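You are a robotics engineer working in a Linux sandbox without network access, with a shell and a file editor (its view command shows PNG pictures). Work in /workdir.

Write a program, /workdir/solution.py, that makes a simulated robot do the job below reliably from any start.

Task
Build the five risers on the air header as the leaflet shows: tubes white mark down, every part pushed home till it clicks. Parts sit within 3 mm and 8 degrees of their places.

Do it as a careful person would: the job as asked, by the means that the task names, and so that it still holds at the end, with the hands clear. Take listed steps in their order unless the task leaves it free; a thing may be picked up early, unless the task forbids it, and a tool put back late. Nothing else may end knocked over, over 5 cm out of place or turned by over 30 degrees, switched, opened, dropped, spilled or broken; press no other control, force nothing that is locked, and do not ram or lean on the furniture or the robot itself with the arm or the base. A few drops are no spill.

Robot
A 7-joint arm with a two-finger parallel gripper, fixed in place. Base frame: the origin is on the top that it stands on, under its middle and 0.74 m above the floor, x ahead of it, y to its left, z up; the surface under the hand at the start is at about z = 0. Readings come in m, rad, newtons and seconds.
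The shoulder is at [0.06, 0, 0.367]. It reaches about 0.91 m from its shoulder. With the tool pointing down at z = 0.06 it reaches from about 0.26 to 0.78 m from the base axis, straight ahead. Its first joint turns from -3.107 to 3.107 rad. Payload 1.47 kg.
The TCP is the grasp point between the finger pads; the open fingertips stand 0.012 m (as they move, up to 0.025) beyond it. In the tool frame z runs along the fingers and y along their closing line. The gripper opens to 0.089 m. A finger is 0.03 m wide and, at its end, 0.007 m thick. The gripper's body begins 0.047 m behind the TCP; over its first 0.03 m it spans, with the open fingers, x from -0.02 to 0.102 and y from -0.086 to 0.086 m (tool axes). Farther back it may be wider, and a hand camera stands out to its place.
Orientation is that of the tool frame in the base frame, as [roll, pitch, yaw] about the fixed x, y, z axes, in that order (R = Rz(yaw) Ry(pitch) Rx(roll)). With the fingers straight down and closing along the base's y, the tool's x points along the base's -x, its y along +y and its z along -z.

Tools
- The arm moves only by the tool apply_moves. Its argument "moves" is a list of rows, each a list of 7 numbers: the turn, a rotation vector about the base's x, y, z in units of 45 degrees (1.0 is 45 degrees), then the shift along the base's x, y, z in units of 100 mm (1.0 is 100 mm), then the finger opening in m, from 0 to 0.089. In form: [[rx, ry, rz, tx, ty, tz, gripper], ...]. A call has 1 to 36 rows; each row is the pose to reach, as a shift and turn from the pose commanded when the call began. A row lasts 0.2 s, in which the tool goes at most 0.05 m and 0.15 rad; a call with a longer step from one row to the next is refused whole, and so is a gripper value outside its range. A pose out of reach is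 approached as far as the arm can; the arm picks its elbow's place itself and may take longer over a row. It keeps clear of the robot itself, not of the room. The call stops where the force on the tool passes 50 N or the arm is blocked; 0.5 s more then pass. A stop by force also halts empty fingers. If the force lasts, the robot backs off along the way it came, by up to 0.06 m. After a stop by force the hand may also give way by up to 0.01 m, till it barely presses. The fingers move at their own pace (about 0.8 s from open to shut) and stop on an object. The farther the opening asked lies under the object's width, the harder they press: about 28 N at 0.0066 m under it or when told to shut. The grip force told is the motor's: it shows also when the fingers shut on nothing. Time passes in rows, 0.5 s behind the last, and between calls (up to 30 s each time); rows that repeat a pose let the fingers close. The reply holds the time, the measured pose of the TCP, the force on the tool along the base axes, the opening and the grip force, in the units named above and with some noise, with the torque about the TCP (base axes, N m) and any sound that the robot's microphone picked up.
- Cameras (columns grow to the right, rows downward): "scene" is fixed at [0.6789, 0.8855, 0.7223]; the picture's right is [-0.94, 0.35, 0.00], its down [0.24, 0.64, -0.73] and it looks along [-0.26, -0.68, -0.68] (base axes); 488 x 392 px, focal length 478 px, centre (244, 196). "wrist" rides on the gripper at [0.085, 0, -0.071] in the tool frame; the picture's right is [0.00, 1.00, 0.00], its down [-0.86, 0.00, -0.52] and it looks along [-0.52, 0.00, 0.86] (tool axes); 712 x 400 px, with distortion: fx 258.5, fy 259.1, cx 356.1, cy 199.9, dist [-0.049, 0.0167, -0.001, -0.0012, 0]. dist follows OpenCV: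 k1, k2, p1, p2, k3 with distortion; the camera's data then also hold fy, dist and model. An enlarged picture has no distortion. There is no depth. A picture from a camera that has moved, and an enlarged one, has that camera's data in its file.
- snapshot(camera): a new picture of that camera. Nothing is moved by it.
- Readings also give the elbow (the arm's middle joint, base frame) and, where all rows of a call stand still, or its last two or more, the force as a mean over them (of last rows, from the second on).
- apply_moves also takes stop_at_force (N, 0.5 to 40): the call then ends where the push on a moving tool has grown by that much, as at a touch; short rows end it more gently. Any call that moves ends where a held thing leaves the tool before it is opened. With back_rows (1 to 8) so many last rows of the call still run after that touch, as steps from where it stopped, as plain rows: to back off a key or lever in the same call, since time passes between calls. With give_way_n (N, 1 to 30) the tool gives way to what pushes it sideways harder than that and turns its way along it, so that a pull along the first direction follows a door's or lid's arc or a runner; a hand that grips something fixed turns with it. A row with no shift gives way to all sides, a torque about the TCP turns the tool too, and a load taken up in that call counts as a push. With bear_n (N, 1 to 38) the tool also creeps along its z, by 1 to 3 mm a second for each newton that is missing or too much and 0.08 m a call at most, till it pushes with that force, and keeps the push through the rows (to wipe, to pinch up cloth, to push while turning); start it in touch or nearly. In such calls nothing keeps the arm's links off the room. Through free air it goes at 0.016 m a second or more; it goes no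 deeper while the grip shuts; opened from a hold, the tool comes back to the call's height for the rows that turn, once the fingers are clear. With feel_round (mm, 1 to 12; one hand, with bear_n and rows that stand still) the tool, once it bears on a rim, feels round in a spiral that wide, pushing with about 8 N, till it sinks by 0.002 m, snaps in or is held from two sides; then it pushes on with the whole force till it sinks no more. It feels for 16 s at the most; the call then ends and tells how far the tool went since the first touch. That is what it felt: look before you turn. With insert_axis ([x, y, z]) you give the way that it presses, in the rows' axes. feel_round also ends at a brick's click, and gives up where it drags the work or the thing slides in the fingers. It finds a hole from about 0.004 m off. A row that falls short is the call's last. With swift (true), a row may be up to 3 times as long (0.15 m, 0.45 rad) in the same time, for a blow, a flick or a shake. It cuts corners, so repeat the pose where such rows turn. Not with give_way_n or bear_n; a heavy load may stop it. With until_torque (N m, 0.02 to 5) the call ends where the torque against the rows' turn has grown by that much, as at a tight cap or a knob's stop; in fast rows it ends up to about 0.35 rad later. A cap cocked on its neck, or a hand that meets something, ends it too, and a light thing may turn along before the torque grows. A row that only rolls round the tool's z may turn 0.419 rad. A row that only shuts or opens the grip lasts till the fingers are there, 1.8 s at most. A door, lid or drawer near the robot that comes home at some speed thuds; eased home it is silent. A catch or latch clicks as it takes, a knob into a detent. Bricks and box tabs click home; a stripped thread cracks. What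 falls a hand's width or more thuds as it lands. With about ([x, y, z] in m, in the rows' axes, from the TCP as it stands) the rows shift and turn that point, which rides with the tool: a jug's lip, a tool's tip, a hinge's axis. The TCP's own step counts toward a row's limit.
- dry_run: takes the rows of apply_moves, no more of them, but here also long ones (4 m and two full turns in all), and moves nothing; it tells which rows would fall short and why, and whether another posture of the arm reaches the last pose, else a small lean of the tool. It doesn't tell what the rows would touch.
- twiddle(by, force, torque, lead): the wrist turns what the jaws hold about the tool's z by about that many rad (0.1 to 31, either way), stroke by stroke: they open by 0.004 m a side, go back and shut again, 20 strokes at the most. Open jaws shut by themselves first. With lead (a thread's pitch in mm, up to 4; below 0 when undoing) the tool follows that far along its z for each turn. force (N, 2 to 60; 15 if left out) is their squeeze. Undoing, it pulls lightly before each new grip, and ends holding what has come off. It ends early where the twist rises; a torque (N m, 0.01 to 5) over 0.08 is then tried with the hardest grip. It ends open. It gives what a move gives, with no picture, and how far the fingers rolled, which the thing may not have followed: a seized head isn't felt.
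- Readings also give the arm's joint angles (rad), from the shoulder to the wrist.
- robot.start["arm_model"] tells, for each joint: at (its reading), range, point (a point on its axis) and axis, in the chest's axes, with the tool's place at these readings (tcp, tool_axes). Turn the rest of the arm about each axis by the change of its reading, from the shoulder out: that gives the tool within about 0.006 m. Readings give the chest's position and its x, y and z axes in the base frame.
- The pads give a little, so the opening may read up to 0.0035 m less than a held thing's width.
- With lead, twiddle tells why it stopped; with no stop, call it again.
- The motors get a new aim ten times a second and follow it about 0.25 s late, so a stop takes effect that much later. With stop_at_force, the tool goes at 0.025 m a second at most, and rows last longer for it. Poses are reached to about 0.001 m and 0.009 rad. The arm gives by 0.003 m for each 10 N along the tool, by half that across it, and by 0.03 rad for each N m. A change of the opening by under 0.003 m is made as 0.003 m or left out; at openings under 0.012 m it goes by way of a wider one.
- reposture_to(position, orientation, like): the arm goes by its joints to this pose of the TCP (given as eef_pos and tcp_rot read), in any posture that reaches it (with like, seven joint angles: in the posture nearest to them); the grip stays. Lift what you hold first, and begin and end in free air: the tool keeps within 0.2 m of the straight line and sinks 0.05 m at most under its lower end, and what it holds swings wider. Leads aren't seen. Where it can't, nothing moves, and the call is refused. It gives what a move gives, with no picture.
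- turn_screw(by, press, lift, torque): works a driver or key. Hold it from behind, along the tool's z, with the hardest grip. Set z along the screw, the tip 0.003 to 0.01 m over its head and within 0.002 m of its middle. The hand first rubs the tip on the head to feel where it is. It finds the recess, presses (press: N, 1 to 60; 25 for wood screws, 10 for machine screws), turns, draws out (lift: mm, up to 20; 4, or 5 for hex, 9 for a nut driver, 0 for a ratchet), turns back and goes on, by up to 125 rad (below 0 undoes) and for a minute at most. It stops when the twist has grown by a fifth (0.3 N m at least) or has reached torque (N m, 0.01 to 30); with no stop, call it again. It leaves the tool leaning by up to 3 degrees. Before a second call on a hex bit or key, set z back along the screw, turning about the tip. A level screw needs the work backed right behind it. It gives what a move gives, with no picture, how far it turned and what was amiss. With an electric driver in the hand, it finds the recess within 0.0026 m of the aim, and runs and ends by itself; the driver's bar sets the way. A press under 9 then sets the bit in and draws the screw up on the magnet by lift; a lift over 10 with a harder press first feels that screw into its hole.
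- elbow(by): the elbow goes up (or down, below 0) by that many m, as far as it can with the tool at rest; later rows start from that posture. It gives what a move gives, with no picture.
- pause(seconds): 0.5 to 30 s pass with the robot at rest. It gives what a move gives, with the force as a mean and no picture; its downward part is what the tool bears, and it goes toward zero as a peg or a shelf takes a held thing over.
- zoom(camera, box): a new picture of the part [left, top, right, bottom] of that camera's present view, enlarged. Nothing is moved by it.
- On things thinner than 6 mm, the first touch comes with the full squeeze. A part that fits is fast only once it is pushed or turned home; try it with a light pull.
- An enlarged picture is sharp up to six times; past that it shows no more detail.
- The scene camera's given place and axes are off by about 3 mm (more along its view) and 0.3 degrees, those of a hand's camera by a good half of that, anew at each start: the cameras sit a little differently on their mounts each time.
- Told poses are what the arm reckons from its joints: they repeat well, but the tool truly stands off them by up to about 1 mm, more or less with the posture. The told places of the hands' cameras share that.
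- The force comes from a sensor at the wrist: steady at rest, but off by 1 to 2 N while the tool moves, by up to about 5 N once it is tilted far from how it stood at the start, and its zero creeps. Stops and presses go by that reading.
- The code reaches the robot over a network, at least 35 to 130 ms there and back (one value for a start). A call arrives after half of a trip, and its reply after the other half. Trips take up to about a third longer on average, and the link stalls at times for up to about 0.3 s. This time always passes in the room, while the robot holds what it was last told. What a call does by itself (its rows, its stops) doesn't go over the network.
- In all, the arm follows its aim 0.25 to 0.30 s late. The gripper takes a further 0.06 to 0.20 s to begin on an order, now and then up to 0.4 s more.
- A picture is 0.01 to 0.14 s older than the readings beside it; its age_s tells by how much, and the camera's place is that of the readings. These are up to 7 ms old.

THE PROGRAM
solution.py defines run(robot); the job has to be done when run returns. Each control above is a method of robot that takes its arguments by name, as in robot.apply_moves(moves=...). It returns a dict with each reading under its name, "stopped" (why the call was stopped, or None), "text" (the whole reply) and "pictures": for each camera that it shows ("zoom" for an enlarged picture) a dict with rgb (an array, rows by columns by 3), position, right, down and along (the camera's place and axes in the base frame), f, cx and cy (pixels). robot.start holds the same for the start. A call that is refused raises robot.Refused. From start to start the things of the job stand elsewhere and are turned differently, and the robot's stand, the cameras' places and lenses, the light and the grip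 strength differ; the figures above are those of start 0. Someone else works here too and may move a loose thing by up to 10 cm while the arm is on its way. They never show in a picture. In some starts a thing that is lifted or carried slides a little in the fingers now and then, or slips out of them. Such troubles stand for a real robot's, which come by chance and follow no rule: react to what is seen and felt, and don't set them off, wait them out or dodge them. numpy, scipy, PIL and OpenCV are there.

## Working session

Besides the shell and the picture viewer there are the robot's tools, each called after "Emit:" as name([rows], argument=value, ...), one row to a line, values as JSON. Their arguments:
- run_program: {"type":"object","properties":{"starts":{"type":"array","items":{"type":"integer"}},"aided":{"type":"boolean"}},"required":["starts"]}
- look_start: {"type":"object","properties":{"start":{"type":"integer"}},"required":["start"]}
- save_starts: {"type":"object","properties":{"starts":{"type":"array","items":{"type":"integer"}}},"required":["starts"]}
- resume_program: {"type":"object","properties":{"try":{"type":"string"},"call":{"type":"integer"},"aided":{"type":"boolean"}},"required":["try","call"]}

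Start 0 reads:
time: 0.0
eef_pos: [0.4484, -0.1146, 0.3442]
tcp_rot: [-3.142, 0.0, -3.142]
contact_force: [0.3, 0.0, -0.2]
torque: [-0.01, 0.04, 0.0]
opening: 0.0888
grip_force: 0.1
joint angles: [-1.803, -0.873, 1.152, 2.166, 0.78, 1.468, 2.203]
elbow: [0.155, 0.194, 0.5719]
chest position: [0.0, -0.0001, 0.3668]
chest axes: [[1.0, 0.0, 0.0], [0.0, 1.0, 0.0], [0.0, 0.0, 1.0]]
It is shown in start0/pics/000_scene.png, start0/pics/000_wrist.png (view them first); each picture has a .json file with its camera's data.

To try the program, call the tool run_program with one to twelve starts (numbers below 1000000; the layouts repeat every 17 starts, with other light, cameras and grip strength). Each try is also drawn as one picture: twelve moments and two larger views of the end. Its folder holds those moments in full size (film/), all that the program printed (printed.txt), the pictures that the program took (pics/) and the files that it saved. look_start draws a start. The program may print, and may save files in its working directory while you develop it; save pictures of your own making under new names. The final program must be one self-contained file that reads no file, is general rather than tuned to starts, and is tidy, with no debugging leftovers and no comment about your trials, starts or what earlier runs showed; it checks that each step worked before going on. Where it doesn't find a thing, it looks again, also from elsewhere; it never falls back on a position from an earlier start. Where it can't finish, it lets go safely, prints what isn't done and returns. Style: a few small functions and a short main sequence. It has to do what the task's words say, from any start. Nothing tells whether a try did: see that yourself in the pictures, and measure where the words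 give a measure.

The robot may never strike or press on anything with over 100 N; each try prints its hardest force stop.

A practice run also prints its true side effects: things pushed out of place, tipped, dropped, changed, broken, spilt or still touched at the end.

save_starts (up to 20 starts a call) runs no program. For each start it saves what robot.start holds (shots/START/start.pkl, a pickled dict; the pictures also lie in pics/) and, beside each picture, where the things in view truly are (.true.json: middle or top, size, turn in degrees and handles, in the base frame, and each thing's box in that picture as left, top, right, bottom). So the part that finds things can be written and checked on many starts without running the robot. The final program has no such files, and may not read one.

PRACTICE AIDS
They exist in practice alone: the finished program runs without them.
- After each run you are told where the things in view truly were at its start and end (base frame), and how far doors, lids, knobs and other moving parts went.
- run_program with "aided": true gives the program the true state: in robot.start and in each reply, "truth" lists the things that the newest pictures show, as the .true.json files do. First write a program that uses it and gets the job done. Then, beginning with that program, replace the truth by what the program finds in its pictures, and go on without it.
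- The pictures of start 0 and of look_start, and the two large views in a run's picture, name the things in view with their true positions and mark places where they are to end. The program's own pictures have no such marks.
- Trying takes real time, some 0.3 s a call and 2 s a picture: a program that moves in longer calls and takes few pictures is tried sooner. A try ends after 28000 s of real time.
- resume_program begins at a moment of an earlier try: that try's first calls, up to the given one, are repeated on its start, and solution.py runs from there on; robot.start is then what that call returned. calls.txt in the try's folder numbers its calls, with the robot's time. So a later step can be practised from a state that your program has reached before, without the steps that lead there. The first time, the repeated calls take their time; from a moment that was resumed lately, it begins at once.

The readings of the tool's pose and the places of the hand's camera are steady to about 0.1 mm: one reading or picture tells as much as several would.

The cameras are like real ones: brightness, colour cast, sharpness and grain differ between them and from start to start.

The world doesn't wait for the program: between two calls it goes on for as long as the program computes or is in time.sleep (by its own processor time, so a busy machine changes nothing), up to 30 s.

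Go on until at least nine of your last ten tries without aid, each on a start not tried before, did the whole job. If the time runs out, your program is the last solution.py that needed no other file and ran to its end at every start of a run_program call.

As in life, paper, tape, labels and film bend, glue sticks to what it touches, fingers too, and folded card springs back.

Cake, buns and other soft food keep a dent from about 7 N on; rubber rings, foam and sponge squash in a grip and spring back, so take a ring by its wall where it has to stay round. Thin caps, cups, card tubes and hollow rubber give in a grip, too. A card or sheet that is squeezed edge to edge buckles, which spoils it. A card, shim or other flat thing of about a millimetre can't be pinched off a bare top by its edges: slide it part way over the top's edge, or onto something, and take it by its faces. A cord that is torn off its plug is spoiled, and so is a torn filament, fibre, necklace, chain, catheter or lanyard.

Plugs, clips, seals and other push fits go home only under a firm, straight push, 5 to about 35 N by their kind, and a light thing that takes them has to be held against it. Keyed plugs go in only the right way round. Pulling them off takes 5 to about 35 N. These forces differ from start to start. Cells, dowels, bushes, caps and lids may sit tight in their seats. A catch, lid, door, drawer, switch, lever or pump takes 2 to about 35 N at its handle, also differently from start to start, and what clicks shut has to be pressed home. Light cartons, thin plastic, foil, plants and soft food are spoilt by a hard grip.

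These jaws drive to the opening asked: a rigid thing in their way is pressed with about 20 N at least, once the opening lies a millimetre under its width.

```bash
cd /workdir; ls -laR . | head -50; cat start0/pics/*.json; nproc; python3 -V
```

```text
.:
total 16
drwxr-xr-x  4 agent agent 4096 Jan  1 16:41 .
drwxr-xr-x 22 root  root  4096 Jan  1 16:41 ..
drwxr-xr-x  2 agent agent 4096 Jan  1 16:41 pics
drwxr-xr-x  3 agent agent 4096 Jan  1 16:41 start0

./pics:
total 8
drwxr-xr-x 2 agent agent 4096 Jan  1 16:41 .
drwxr-xr-x 4 agent agent 4096 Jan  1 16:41 ..

./start0:
total 12
drwxr-xr-x 3 agent agent 4096 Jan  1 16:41 .
drwxr-xr-x 4 agent agent 4096 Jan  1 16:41 ..
drwxr-xr-x 2 agent agent 4096 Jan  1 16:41 pics

./start0/pics:
total 848
drwxr-xr-x 2 agent agent   4096 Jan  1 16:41 .
drwxr-xr-x 3 agent agent   4096 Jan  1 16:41 ..
-rw-r--r-- 1 agent agent    196 Jan  1  1970 000_scene.json
-rw-r--r-- 1 agent agent 364170 Jan  1  1970 000_scene.png
-rw-r--r-- 1 agent agent    275 Jan  1  1970 000_wrist.json
-rw-r--r-- 1 agent agent 486805 Jan  1  1970 000_wrist.png
{"position": [0.6789, 0.8855, 0.7223], "right": [-0.9368, 0.3498, 0.0], "down": [0.2391, 0.6403, -0.73], "along": [-0.2553, -0.6839, -0.6835], "f": 477.6, "cx": 244.0, "cy": 196.0, "age_s": 0.137}{"position": [0.3644, -0.1145, 0.4158], "right": [-0.0011, 1.0, -0.0018], "down": [0.8556, 0.0019, 0.5175], "along": [0.5175, -0.001, -0.8556], "f": 258.5, "cx": 356.1, "cy": 199.9, "fy": 259.1, "dist": [-0.049, 0.0167, -0.001, -0.0012, 0], "model": "radial", "age_s": 0.117}2
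Python 3.13.15
```

View /workdir/start0/pics/000_scene.png

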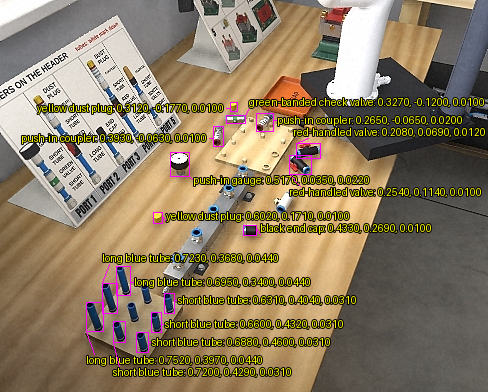

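View /workdir/start0/pics/000_wrist.png

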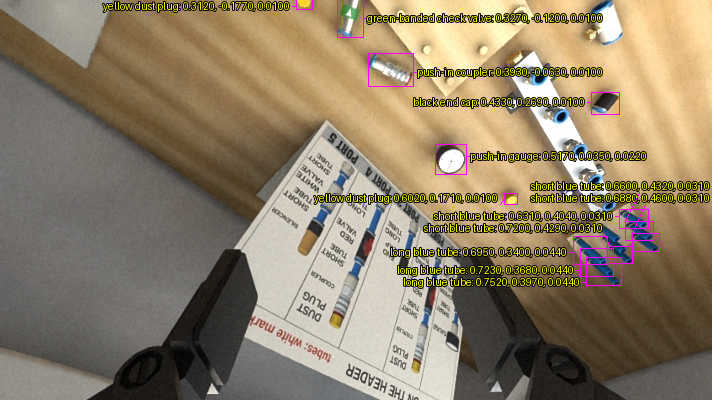

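Emit:
save_starts(starts=[0,1,2,3,4,5,6,7,8,9,10,11,12,13,14,15,16])

```text
shots/0: start.pkl, pics/000_scene.true.json, pics/000_wrist.true.json
shots/1: start.pkl, pics/000_scene.true.json, pics/000_wrist.true.json
shots/2: start.pkl, pics/000_scene.true.json, pics/000_wrist.true.json
shots/3: start.pkl, pics/000_scene.true.json, pics/000_wrist.true.json
shots/4: start.pkl, pics/000_scene.true.json, pics/000_wrist.true.json
shots/5: start.pkl, pics/000_scene.true.json, pics/000_wrist.true.json
shots/6: start.pkl, pics/000_scene.true.json, pics/000_wrist.true.json
shots/7: start.pkl, pics/000_scene.true.json, pics/000_wrist.true.json
shots/8: start.pkl, pics/000_scene.true.json, pics/000_wrist.true.json
shots/9: start.pkl, pics/000_scene.true.json, pics/000_wrist.true.json
shots/10: start.pkl, pics/000_scene.true.json, pics/000_wrist.true.json
shots/11: start.pkl, pics/000_scene.true.json, pics/000_wrist.true.json
shots/12: start.pkl, pics/000_scene.true.json, pics/000_wrist.true.json
shots/13: start.pkl, pics/000_scene.true.json, pics/000_wrist.true.json
shots/14: start.pkl, pics/000_scene.true.json, pics/000_wrist.true.json
shots/15: start.pkl, pics/000_scene.true.json, pics/000_wrist.true.json
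shots/16: start.pkl, pics/000_scene.true.json, pics/000_wrist.true.json
```

Emit:
look_start(start=1)

```text
time: 0.0
eef_pos: [0.2902, -0.2756, 0.3344]
tcp_rot: [3.142, 0.0, 3.142]
contact_force: [0.0, 0.2, -0.1]
torque: [-0.03, 0.0, 0.0]
opening: 0.0887
grip_force: 0.1
joint angles: [-0.97, -0.38, 0.086, 2.395, 0.035, 1.126, 2.236]
elbow: [0.03, 0.052, 0.6591]
chest position: [0.0001, 0.0, 0.3671]
chest axes: [[1.0, 0.0004, 0.0], [-0.0004, 1.0, 0.0], [0.0, 0.0, 1.0]]
pictures: runs/002_start1/pics/000_scene.png, runs/002_start1/pics/000_wrist.png
```

```bash
cd /workdir; ls -R shots/0 runs; cat shots/0/pics/000_scene.true.json; echo; cat shots/0/pics/000_wrist.true.json; python3 -c "
import pickle
s=pickle.load(open('shots/0/start.pkl','rb'))
for k,v in s.items():
    if k=='pictures':
        for c,p in v.items(): print(c,{a:(b if a!='rgb' else b.shape) for a,b in p.items()})
    else: print(k,v)
"
```

```text
runs:
002_start1

runs/002_start1:
pics

runs/002_start1/pics:
000_scene.json
000_scene.png
000_wrist.json
000_wrist.png

shots/0:
pics
start.pkl

shots/0/pics:
000_scene.json
000_scene.png
000_scene.true.json
000_wrist.json
000_wrist.png
000_wrist.true.json
{"time_s": 0.0, "things": [{"name": "short blue tube", "centre": [0.688, 0.46, 0.031], "size": [0.013, 0.013, 0.052], "yaw": -135.0, "tilt": 0, "foot_top_z": [0.005, 0.057], "box": [136, 332, 148, 352]}, {"name": "green-banded check valve", "centre": [0.327, -0.12, 0.01], "size": [0.021, 0.02, 0.05], "yaw": -107.0, "tilt": 90, "foot_top_z": [0.0, 0.02], "box": [226, 115, 245, 123]}, {"name": "short blue tube", "centre": [0.66, 0.432, 0.031], "size": [0.013, 0.013, 0.052], "yaw": -135.0, "tilt": 0, "foot_top_z": [0.005, 0.057], "box": [151, 312, 161, 332]}, {"name": "push-in gauge", "centre": [0.517, 0.035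, 0.022], "size": [0.042, 0.042, 0.044], "yaw": 122.0, "tilt": 0, "foot_top_z": [0.0, 0.044], "box": [170, 152, 189, 176]}, {"name": "long blue tube", "centre": [0.752, 0.397, 0.044], "size": [0.013, 0.013, 0.078], "yaw": -135.0, "tilt": 0, "foot_top_z": [0.005, 0.083], "box": [86, 302, 103, 331]}, {"name": "red-handled valve", "centre": [0.208, 0.069, 0.012], "size": [0.021, 0.033, 0.056], "yaw": 88.0, "tilt": 90, "foot_top_z": [-0.003, 0.027], "box": [296, 143, 320, 158]}, {"name": "short blue tube", "centre": [0.631, 0.404, 0.031], "size": [0.013, 0.013, 0.052], "yaw": -135.0, "tilt": 0, "foot_top_z": [0.005, 0.057], "box": [164, 293, 174, 313]}, {"name": "push-in coupler", "centre": [0.393, -0.063, 0.01], "size": [0.021, 0.02, 0.06], "yaw": 157.0, "tilt": 90, "foot_top_z": [0.0, 0.02], "box": [213, 126, 223, 146]}, {"name": "yellow dust plug", "centre": [0.602, 0.171, 0.01], "size": [0.018, 0.018, 0.019], "yaw": 108.0, "tilt": 0, "foot_top_z": [0.0, 0.019], "box": [153, 212, 162, 223]}, {"name": "long blue tube", "centre": [0.723, 0.368, 0.044], "size": [0.013, 0.013, 0.078], "yaw": -135.0, "tilt": 0, "foot_top_z": [0.005, 0.083], "box": [102, 283, 117, 313]}, {"name": "black end cap", "centre": [0.433, 0.269, 0.01], "size": [0.021, 0.02, 0.026], "yaw": -111.0, "tilt": 90, "foot_top_z": [0.0, 0.02], "box": [243, 225, 256, 235]}, {"name": "long blue tube", "centre": [0.695, 0.34, 0.044], "size": [0.013, 0.013, 0.078], "yaw": -135.0, "tilt": 0, "foot_top_z": [0.005, 0.083], "box": [116, 266, 130, 295]}, {"name": "red-handled valve", "centre": [0.254, 0.114, 0.01], "size": [0.021, 0.033, 0.056], "yaw": 11.0, "tilt": 90, "foot_top_z": [-0.003, 0.022], "box": [289, 155, 311, 174]}, {"name": "short blue tube", "centre": [0.72, 0.429, 0.031], "size": [0.013, 0.013, 0.052],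 "yaw": -135.0, "tilt": 0, "foot_top_z": [0.005, 0.057], "box": [113, 321, 125, 342]}, {"name": "push-in coupler", "centre": [0.265, -0.065, 0.02], "size": [0.021, 0.02, 0.06], "yaw": 131.0, "tilt": 90, "foot_top_z": [0.01, 0.03], "box": [256, 113, 273, 131]}, {"name": "yellow dust plug", "centre": [0.312, -0.177, 0.01], "size": [0.018, 0.018, 0.019], "yaw": 116.0, "tilt": 0, "foot_top_z": [0.0, 0.019], "box": [230, 102, 237, 111]}]}
{"time_s": 0.0, "things": [{"name": "short blue tube", "centre": [0.688, 0.46, 0.031], "size": [0.013, 0.013, 0.052], "yaw": -135.0, "tilt": 0, "foot_top_z": [0.005, 0.057], "box": [632, 233, 659, 251]}, {"name": "green-banded check valve", "centre": [0.327, -0.12, 0.01], "size": [0.021, 0.02, 0.05], "yaw": -107.0, "tilt": 90, "foot_top_z": [0.0, 0.02], "box": [337, -5, 363, 37]}, {"name": "short blue tube", "centre": [0.66, 0.432, 0.031], "size": [0.013, 0.013, 0.052], "yaw": -135.0, "tilt": 0, "foot_top_z": [0.005, 0.057], "box": [625, 221, 653, 240]}, {"name": "push-in gauge", "centre": [0.517, 0.035, 0.022], "size": [0.042, 0.042, 0.044], "yaw": 122.0, "tilt": 0, "foot_top_z": [0.0, 0.044], "box": [435, 144, 466, 174]}, {"name": "long blue tube", "centre": [0.752, 0.397, 0.044], "size": [0.013, 0.013, 0.078], "yaw": -135.0, "tilt": 0, "foot_top_z": [0.005, 0.083], "box": [586, 257, 621, 285]}, {"name": "red-handled valve", "centre": [0.208, 0.069, 0.012], "size": [0.021, 0.033, 0.056], "yaw": 88.0, "tilt": 90, "foot_top_z": [-0.003, 0.027]}, {"name": "short blue tube", "centre": [0.631, 0.404, 0.031], "size": [0.013, 0.013, 0.052], "yaw": -135.0, "tilt": 0, "foot_top_z": [0.005, 0.057], "box": [619, 209, 648, 228]}, {"name": "push-in coupler", "centre": [0.393, -0.063, 0.01], "size": [0.021, 0.02, 0.06], "yaw": 157.0, "tilt": 90, "foot_top_z":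 [0.0, 0.02], "box": [368, 53, 413, 86]}, {"name": "yellow dust plug", "centre": [0.602, 0.171, 0.01], "size": [0.018, 0.018, 0.019], "yaw": 108.0, "tilt": 0, "foot_top_z": [0.0, 0.019], "box": [504, 193, 517, 204]}, {"name": "long blue tube", "centre": [0.723, 0.368, 0.044], "size": [0.013, 0.013, 0.078], "yaw": -135.0, "tilt": 0, "foot_top_z": [0.005, 0.083], "box": [580, 248, 613, 276]}, {"name": "black end cap", "centre": [0.433, 0.269, 0.01], "size": [0.021, 0.02, 0.026], "yaw": -111.0, "tilt": 90, "foot_top_z": [0.0, 0.02], "box": [591, 92, 619, 114]}, {"name": "long blue tube", "centre": [0.695, 0.34, 0.044], "size": [0.013, 0.013, 0.078], "yaw": -135.0, "tilt": 0, "foot_top_z": [0.005, 0.083], "box": [573, 236, 607, 264]}, {"name": "red-handled valve", "centre": [0.254, 0.114, 0.01], "size": [0.021, 0.033, 0.056], "yaw": 11.0, "tilt": 90, "foot_top_z": [-0.003, 0.022]}, {"name": "short blue tube", "centre": [0.72, 0.429, 0.031], "size": [0.013, 0.013, 0.052], "yaw": -135.0, "tilt": 0, "foot_top_z": [0.005, 0.057], "box": [609, 246, 632, 263]}, {"name": "push-in coupler", "centre": [0.265, -0.065, 0.02], "size": [0.021, 0.02, 0.06], "yaw": 131.0, "tilt": 90, "foot_top_z": [0.01, 0.03]}, {"name": "yellow dust plug", "centre": [0.312, -0.177, 0.01], "size": [0.018, 0.018, 0.019], "yaw": 116.0, "tilt": 0, "foot_top_z": [0.0, 0.019], "box": [296, -5, 312, 9]}]}stopped None
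text time: 0.0
eef_pos: [0.4484, -0.1146, 0.3442]
tcp_rot: [-3.142, 0.0, -3.142]
contact_force: [0.3, 0.0, -0.2]
torque: [-0.01, 0.04, 0.0]
opening: 0.0888
grip_force: 0.1
joint angles: [-1.803, -0.873, 1.152, 2.166, 0.78, 1.468, 2.203]
elbow: [0.155, 0.194, 0.5719]
chest position: [0.0, -0.0001, 0.3668]
chest axes: [[1.0, 0.0, 0.0], [0.0, 1.0, 0.0], [0.0, 0.0, 1.0]]
time 0.0
eef_pos [0.4484, -0.1146, 0.3442]
tcp_rot [-3.142, 0.0, -3.142]
contact_force [0.3, 0.0, -0.2]
torque [-0.01, 0.04, 0.0]
opening 0.0888
grip_force 0.1
joint angles [-1.803, -0.873, 1.152, 2.166, 0.78, 1.468, 2.203]
elbow [0.155, 0.194, 0.5719]
chest position [0.0, -0.0001, 0.3668]
chest axes [[1.0, 0.0, 0.0], [0.0, 1.0, 0.0], [0.0, 0.0, 1.0]]
scene {'position': array([0.6789, 0.8855, 0.7223]), 'right': array([-0.9368,  0.3498,  0.    ]), 'down': array([ 0.2391,  0.6403, -0.73  ]), 'along': array([-0.2553, -0.6839, -0.6835]), 'f': 477.6, 'cx': 244.0, 'cy': 196.0, 'age_s': 0.137, 'rgb': (392, 488, 3)}
wrist {'position': array([ 0.3644, -0.1145,  0.4158]), 'right': array([-0.0011,  1.    , -0.0018]), 'down': array([0.8556, 0.0019, 0.5175]), 'along': array([ 0.5175, -0.001 , -0.8556]), 'f': 258.5, 'cx': 356.1, 'cy': 199.9, 'fy': 259.1, 'dist': array([-0.049 ,  0.0167, -0.001 , -0.0012,  0.    ]), 'model': 'radial', 'age_s': 0.117, 'rgb': (400, 712, 3)}
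arm_model {'at': [-1.8031, -0.87284, 1.15279, 2.16648, 0.78051, 1.46782, 2.20226], 'range': [[-3.05433, 3.05433], [-2.02458, 2.05949], [-3.05433, 3.05433], [-0.05236, 3.15905], [-3.05433, 3.05433], [-1.65806, 3.10669], [-3.05433, 3.05433]], 'point': [[0.06, 0.0, 0.0], [0.06, 0.0, 0.0], [0.1117, 0.2185, 0.1883], [0.1552, 0.1941, 0.2047], [0.4038, -0.0532, 0.2241], [0.4038, -0.0532, 0.2241], [0.4486, -0.1145, 0.1271]], 'axis': [[0.0, 0.0, 1.0], [0.9731, -0.2303, 0.0], [0.1764, 0.7456, 0.6426], [0.5303, 0.478, -0.7002], [0.5874, -0.8027, -0.1031], [0.807, 0.5906, -0.0004], [-0.0006, 0.0001, -1.0]], 'slides': [False, False, False, False, False, False, False], 'tcp': [0.4485, -0.1145, -0.0227], 'tool_axes': [[-1.0, -0.0003, 0.0006], [-0.0003, 1.0, 0.0001], [-0.0006, 0.0001, -1.0]]}
```

View /workdir/runs/002_start1/pics/000_scene.png

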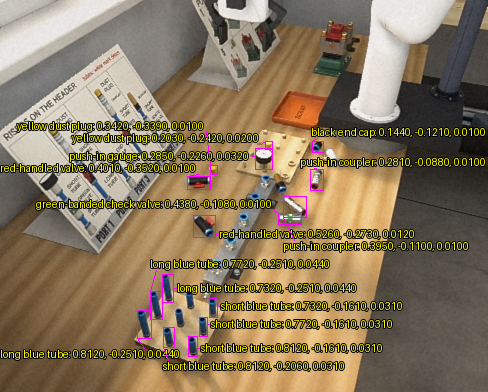

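```bash
cd /workdir; mkdir -p tmp; cat > tmp/m.py <<'E'
import pickle,numpy as np,cv2,json
ims=[];ws=[]
for i in range(17):
    s=pickle.load(open(f'shots/{i}/start.pkl','rb'))
    a=s['pictures']['scene']['rgb'][:,:,::-1].copy();cv2.putText(a,str(i),(5,25),0,1,(0,0,255),2);ims.append(a)
    a=s['pictures']['wrist']['rgb'][:,:,::-1].copy();cv2.putText(a,str(i),(5,25),0,1,(0,0,255),2);ws.append(a)
    p=s['pictures']['scene']
    print(i,s['eef_pos'],s['tcp_rot'],p['position'],p['along'],p['f'],a.shape,s['pictures']['wrist']['f'])
ims.append(ims[0]*0);ws.append(ws[0]*0)
for k in range(2):
    cv2.imwrite(f'tmp/sc{k}.png',np.vstack([np.hstack(ims[k*9+r*3:k*9+r*3+3]) for r in range(3)]))
for k in range(3):
    cv2.imwrite(f'tmp/wr{k}.png',np.vstack([np.hstack(ws[k*6+r*2:k*6+r*2+2]) for r in range(3)]))
E
python3 tmp/m.py
```

```text
0 [0.4484, -0.1146, 0.3442] [-3.142, 0.0, -3.142] [0.6789 0.8855 0.7223] [-0.2553 -0.6839 -0.6835] 477.6 (400, 712, 3) 258.5
1 [0.2902, -0.2756, 0.3344] [3.142, 0.0, 3.142] [1.1396 0.0566 0.7126] [-0.6958 -0.2748 -0.6636] 448.6 (400, 712, 3) 258.5
2 [0.4309, -0.1684, 0.3006] [3.141, 0.0, 3.141] [0.5088 0.7353 0.8005] [-0.1316 -0.6444 -0.7533] 432.1 (400, 712, 3) 258.5
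3 [0.4484, -0.1152, 0.318] [-3.142, 0.0, -3.141] [1.2842 0.0601 0.7334] [-0.7493  0.0499 -0.6603] 408.1 (400, 712, 3) 258.5
4 [0.1814, -0.4324, 0.302] [-3.142, 0.0, -3.14] [ 1.1556 -0.7014  1.1596] [-0.5384  0.2914 -0.7907] 538.5 (400, 712, 3) 258.5
5 [0.4622, -0.0236, 0.3048] [-3.141, 0.0, -3.14] [0.3595 0.7165 0.9012] [-0.0025 -0.5673 -0.8235] 406.8 (400, 712, 3) 258.5
6 [0.2029, -0.3982, 0.347] [3.14, 0.0, 3.14] [-0.4618 -0.2276  0.6255] [ 0.7588 -0.2795 -0.5883] 491.0 (400, 712, 3) 258.5
7 [0.3448, -0.3421, 0.34] [3.141, -0.002, 3.141] [ 1.1566 -0.6172  1.107 ] [-0.5416  0.3178 -0.7783] 538.5 (400, 712, 3) 258.5
8 [0.4534, 0.0933, 0.3429] [-3.141, 0.0, -3.141] [ 1.2107 -0.0578  0.6884] [-0.7725 -0.1249 -0.6226] 437.4 (400, 712, 3) 258.5
9 [0.1747, 0.3776, 0.244] [3.141, 0.0, 3.14] [0.4984 0.9421 1.1499] [-0.006  -0.587  -0.8096] 538.5 (400, 712, 3) 258.5
10 [0.4525, -0.0979, 0.3493] [3.141, 0.0, -3.14] [ 0.3666 -0.9496  0.7883] [ 0.0773  0.7108 -0.6992] 435.4 (400, 712, 3) 258.5
11 [0.3339, -0.3118, 0.2665] [3.14, -0.002, 3.14] [ 1.1157 -0.5577  0.7185] [-0.663   0.3563 -0.6584] 415.6 (400, 712, 3) 258.5
12 [0.2973, 0.2615, 0.3264] [3.142, 0.002, -3.142] [0.3389 0.934  0.6111] [ 0.1862 -0.8143 -0.5497] 458.2 (400, 712, 3) 258.5
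13 [0.4499, 0.1907, 0.3278] [3.141, 0.0, -3.141] [0.5238 0.9508 0.6141] [-0.0718 -0.8274 -0.557 ] 426.3 (400, 712, 3) 258.5
14 [0.2507, -0.2714, 0.2757] [-3.142, -0.002, -3.14] [1.0279 0.2103 0.7347] [-0.5947 -0.4016 -0.6964] 446.0 (400, 712, 3) 258.5
15 [0.5046, -0.1748, 0.2545] [-3.141, 0.0, 3.142] [-0.1707 -0.535   0.6476] [ 0.7461  0.2844 -0.602 ] 456.1 (400, 712, 3) 258.5
16 [0.4536, 0.2717, 0.3516] [-3.141, 0.0, 3.141] [0.7071 0.8702 0.7389] [-0.2703 -0.6564 -0.7043] 418.5 (400, 712, 3) 258.5
```

View /workdir/tmp/sc0.png

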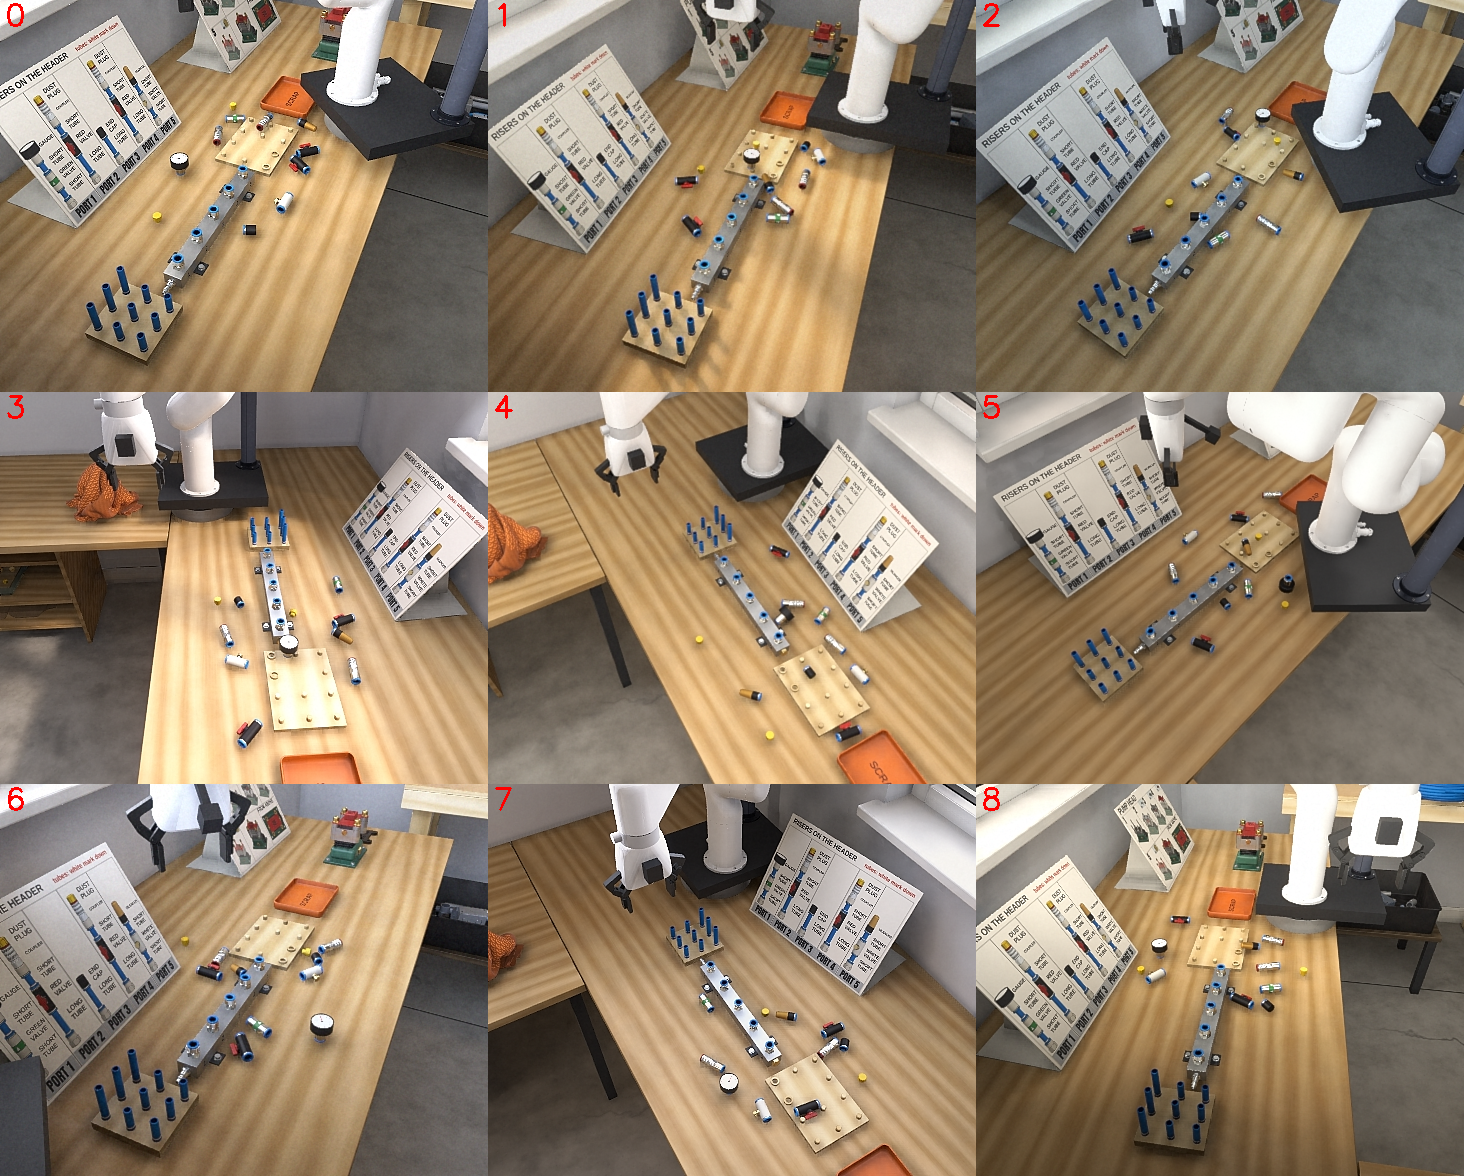

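View /workdir/tmp/sc1.png

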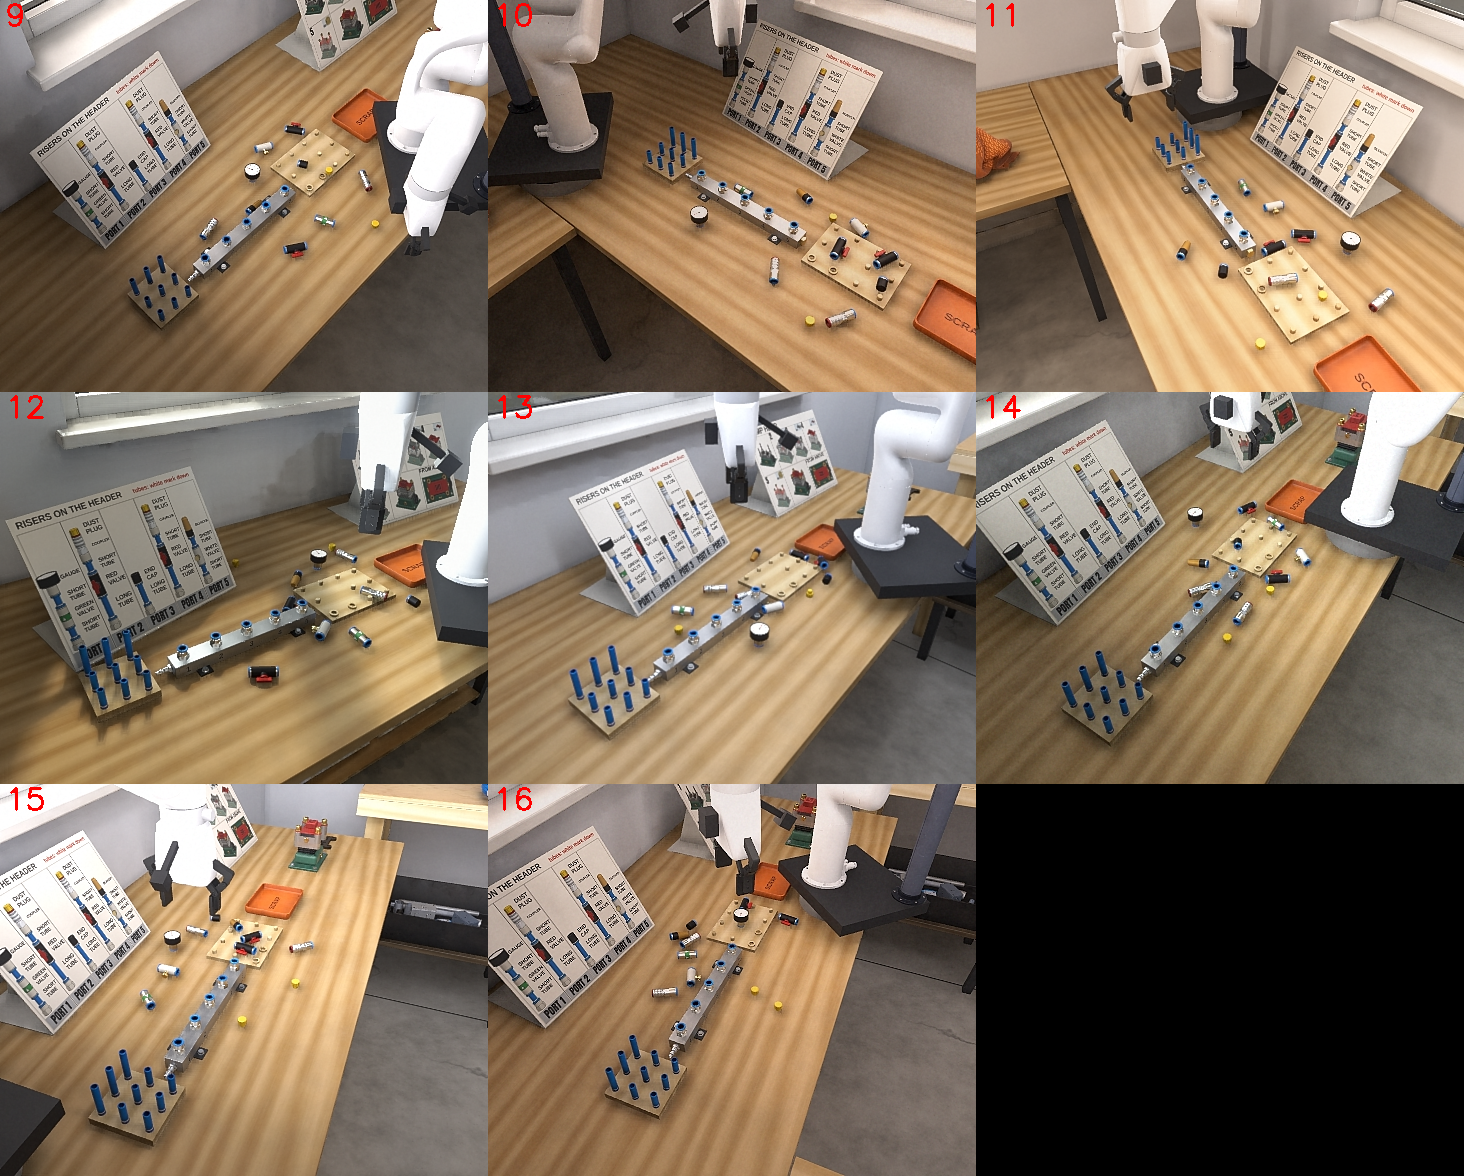

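```bash
cd /workdir; cat > solution.py <<'E'
import numpy as np, cv2
def run(robot):
    print(robot.start.keys())
    print(robot.start.get('truth'))
    def z(n,box,cam='scene'):
        r=robot.zoom(camera=cam,box=box)
        p=r['pictures']['zoom']
        print(n,{k:(v if k!='rgb' else v.shape) for k,v in p.items()}, r['time'] if 'time' in r else None)
        print(r['text'])
        cv2.imwrite(n+'.png',p['rgb'][:,:,::-1])
    z('leaf',[0,30,200,230])
    z('leaf1',[0,110,110,230])
    z('leaf2',[70,40,190,180])
    z('parts',[200,90,330,200])
    z('head',[150,160,290,300])
    z('tubes',[80,255,190,365])
    z('wleaf',[230,120,470,400],'wrist')
E
```

```text
(no output)
```

Emit:
run_program(starts=[0], aided=true)

```text
start 0: the program ran to its end; ended at 1 s after 7 calls; force stops 0; side effects: none; picture: runs/003_start0/film.png
truly, at the start (base frame, m): short blue tube middle [0.688, 0.46, 0.031], turned -135.0 degrees; green-banded check valve middle [0.327, -0.12, 0.01], turned -107.0 degrees; short blue tube middle [0.66, 0.432, 0.031], turned -135.0 degrees; push-in gauge middle [0.517, 0.035, 0.022], turned 122.0 degrees; long blue tube middle [0.752, 0.397, 0.044], turned -135.0 degrees; red-handled valve middle [0.208, 0.069, 0.012], turned 88.0 degrees; short blue tube middle [0.631, 0.404, 0.031], turned -135.0 degrees; push-in coupler middle [0.393, -0.063, 0.01], turned 157.0 degrees; yellow dust plug middle [0.602, 0.171, 0.01], turned 108.0 degrees; long blue tube middle [0.723, 0.368, 0.044], turned -135.0 degrees; black end cap middle [0.433, 0.269, 0.01], turned -111.0 degrees; long blue tube middle [0.695, 0.34, 0.044], turned -135.0 degrees; red-handled valve middle [0.254, 0.114, 0.01], turned 11.0 degrees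; short blue tube middle [0.72, 0.429, 0.031], turned -135.0 degrees; push-in coupler middle [0.265, -0.065, 0.02], turned 131.0 degrees; yellow dust plug middle [0.312, -0.177, 0.01], turned 116.0 degrees
truly, at the end (base frame, m): short blue tube middle [0.688, 0.46, 0.031], turned -135.0 degrees; green-banded check valve middle [0.327, -0.12, 0.01], turned -107.0 degrees; short blue tube middle [0.66, 0.432, 0.031], turned -135.0 degrees; push-in gauge middle [0.517, 0.035, 0.022], turned 122.0 degrees; long blue tube middle [0.752, 0.397, 0.044], turned -135.0 degrees; red-handled valve middle [0.208, 0.069, 0.012], turned 88.0 degrees; short blue tube middle [0.631, 0.404, 0.031], turned -135.0 degrees; push-in coupler middle [0.393, -0.063, 0.01], turned 157.0 degrees; yellow dust plug middle [0.602, 0.171, 0.01], turned 108.0 degrees; long blue tube middle [0.723, 0.368, 0.044], turned -135.0 degrees; black end cap middle [0.433, 0.269, 0.01], turned -111.0 degrees; long blue tube middle [0.695, 0.34, 0.044], turned -135.0 degrees; red-handled valve middle [0.254, 0.114, 0.01], turned 11.0 degrees; short blue tube middle [0.72, 0.429, 0.031], turned -135.0 degrees; push-in coupler middle [0.265, -0.065, 0.02], turned 131.0 degrees; yellow dust plug middle [0.312, -0.177, 0.01], turned 116.0 degrees
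005, 0.057]}, {'name': 'push-in coupler', 'centre': [0.265, -0.065, 0.02], 'size': [0.021, 0.02, 0.06], 'yaw': 131.0, 'tilt': 90, 'foot_top_z': [0.01, 0.03]}, {'name': 'yellow dust plug', 'centre': [0.312, -0.177, 0.01], 'size': [0.018, 0.018, 0.019], 'yaw': 116.0, 'tilt': 0, 'foot_top_z': [0.0, 0.019]}]
leaf {'position': array([0.6789, 0.8855, 0.7223]), 'right': array([-0.9368,  0.3498,  0.    ]), 'down': array([ 0.2391,  0.6403, -0.73  ]), 'along': array([-0.2553, -0.6839, -0.6835]), 'f': 936.2, 'cx': 478.2, 'cy': 325.4, 'age_s': 0.12, 'rgb': (392, 488, 3)} None
1.96 times; it has an f, cx and cy of its own
leaf1 {'position': array([0.6789, 0.8855, 0.7223]), 'right': array([-0.9368,  0.3498,  0.    ]), 'down': array([ 0.2391,  0.6403, -0.73  ]), 'along': array([-0.2553, -0.6839, -0.6835]), 'f': 1560.3, 'cx': 797.1, 'cy': 280.9, 'age_s': 0.113, 'rgb': (392, 488, 3)} None
3.27 times; it has an f, cx and cy of its own
leaf2 {'position': array([0.6789, 0.8855, 0.7223]), 'right': array([-0.9368,  0.3498,  0.    ]), 'down': array([ 0.2391,  0.6403, -0.73  ]), 'along': array([-0.2553, -0.6839, -0.6835]), 'f': 1337.4, 'cx': 563.2, 'cy': 436.8, 'age_s': 0.126, 'rgb': (392, 488, 3)} None
2.80 times; it has an f, cx and cy of its own
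parts {'position': array([0.6789, 0.8855, 0.7223]), 'right': array([-0.9368,  0.3498,  0.    ]), 'down': array([ 0.2391,  0.6403, -0.73  ]), 'along': array([-0.2553, -0.6839, -0.6835]), 'f': 1702.1, 'cx': 169.2, 'cy': 377.7, 'age_s': 0.109, 'rgb': (392, 488, 3)} None
3.56 times; it has an f, cx and cy of its own
head {'position': array([0.6789, 0.8855, 0.7223]), 'right': array([-0.9368,  0.3498,  0.    ]), 'down': array([ 0.2391,  0.6403, -0.73  ]), 'along': array([-0.2553, -0.6839, -0.6835]), 'f': 1337.4, 'cx': 311.2, 'cy': 100.8, 'age_s': 0.136, 'rgb': (392, 488, 3)} None
2.80 times; it has an f, cx and cy of its own
tubes {'position': array([0.6789, 0.8855, 0.7223]), 'right': array([-0.9368,  0.3498,  0.    ]), 'down': array([ 0.2391,  0.6403, -0.73  ]), 'along': array([-0.2553, -0.6839, -0.6835]), 'f': 1702.1, 'cx': 632.4, 'cy': -210.3, 'age_s': 0.106, 'rgb': (392, 488, 3)} None
3.56 times; it has an f, cx and cy of its own
wleaf {'position': array([ 0.3644, -0.1145,  0.4158]), 'right': array([-0.0011,  1.    , -0.0018]), 'down': array([0.8556, 0.0019, 0.5175]), 'along': array([ 0.5175, -0.001 , -0.8556]), 'f': 357.8, 'cx': 364.1, 'cy': 111.7, 'age_s': 0.113, 'rgb': (398, 712, 3)} None
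1.38 times; it has an f, cx and cy of its own
```

```bash
cd /workdir; ls -R runs/003_start0 | head -50; cat runs/003_start0/calls.txt; cd runs/003_start0; python3 -c "
import cv2,numpy as np
a=[cv2.imread(n+'.png') for n in ['leaf','leaf1','leaf2','parts','head','tubes']]
cv2.imwrite('/workdir/tmp/a.png',np.vstack([np.hstack(a[:3]),np.hstack(a[3:])]))"
```

```text
runs/003_start0:
calls.txt
film
film.png
head.png
leaf.png
leaf1.png
leaf2.png
parts.png
pics
printed.txt
solution.py
tubes.png
wleaf.png

runs/003_start0/film:
00_0s.png
01_0s.png
02_0s.png
03_0s.png
04_0s.png
05_0s.png
06_1s.png
07_1s.png
08_1s.png
09_1s.png
10_1s.png
11_1s.png

runs/003_start0/pics:
000_scene.json
000_scene.png
000_wrist.json
000_wrist.png
001_zoom.json
001_zoom.png
002_zoom.json
002_zoom.png
003_zoom.json
003_zoom.png
004_zoom.json
004_zoom.png
005_zoom.json
005_zoom.png
006_zoom.json
006_zoom.png
007_zoom.json
007_zoom.png
1 0.1 s zoom
2 0.1 s zoom
3 0.2 s zoom
4 0.2 s zoom
5 0.3 s zoom
6 0.4 s zoom
7 0.4 s zoom
```

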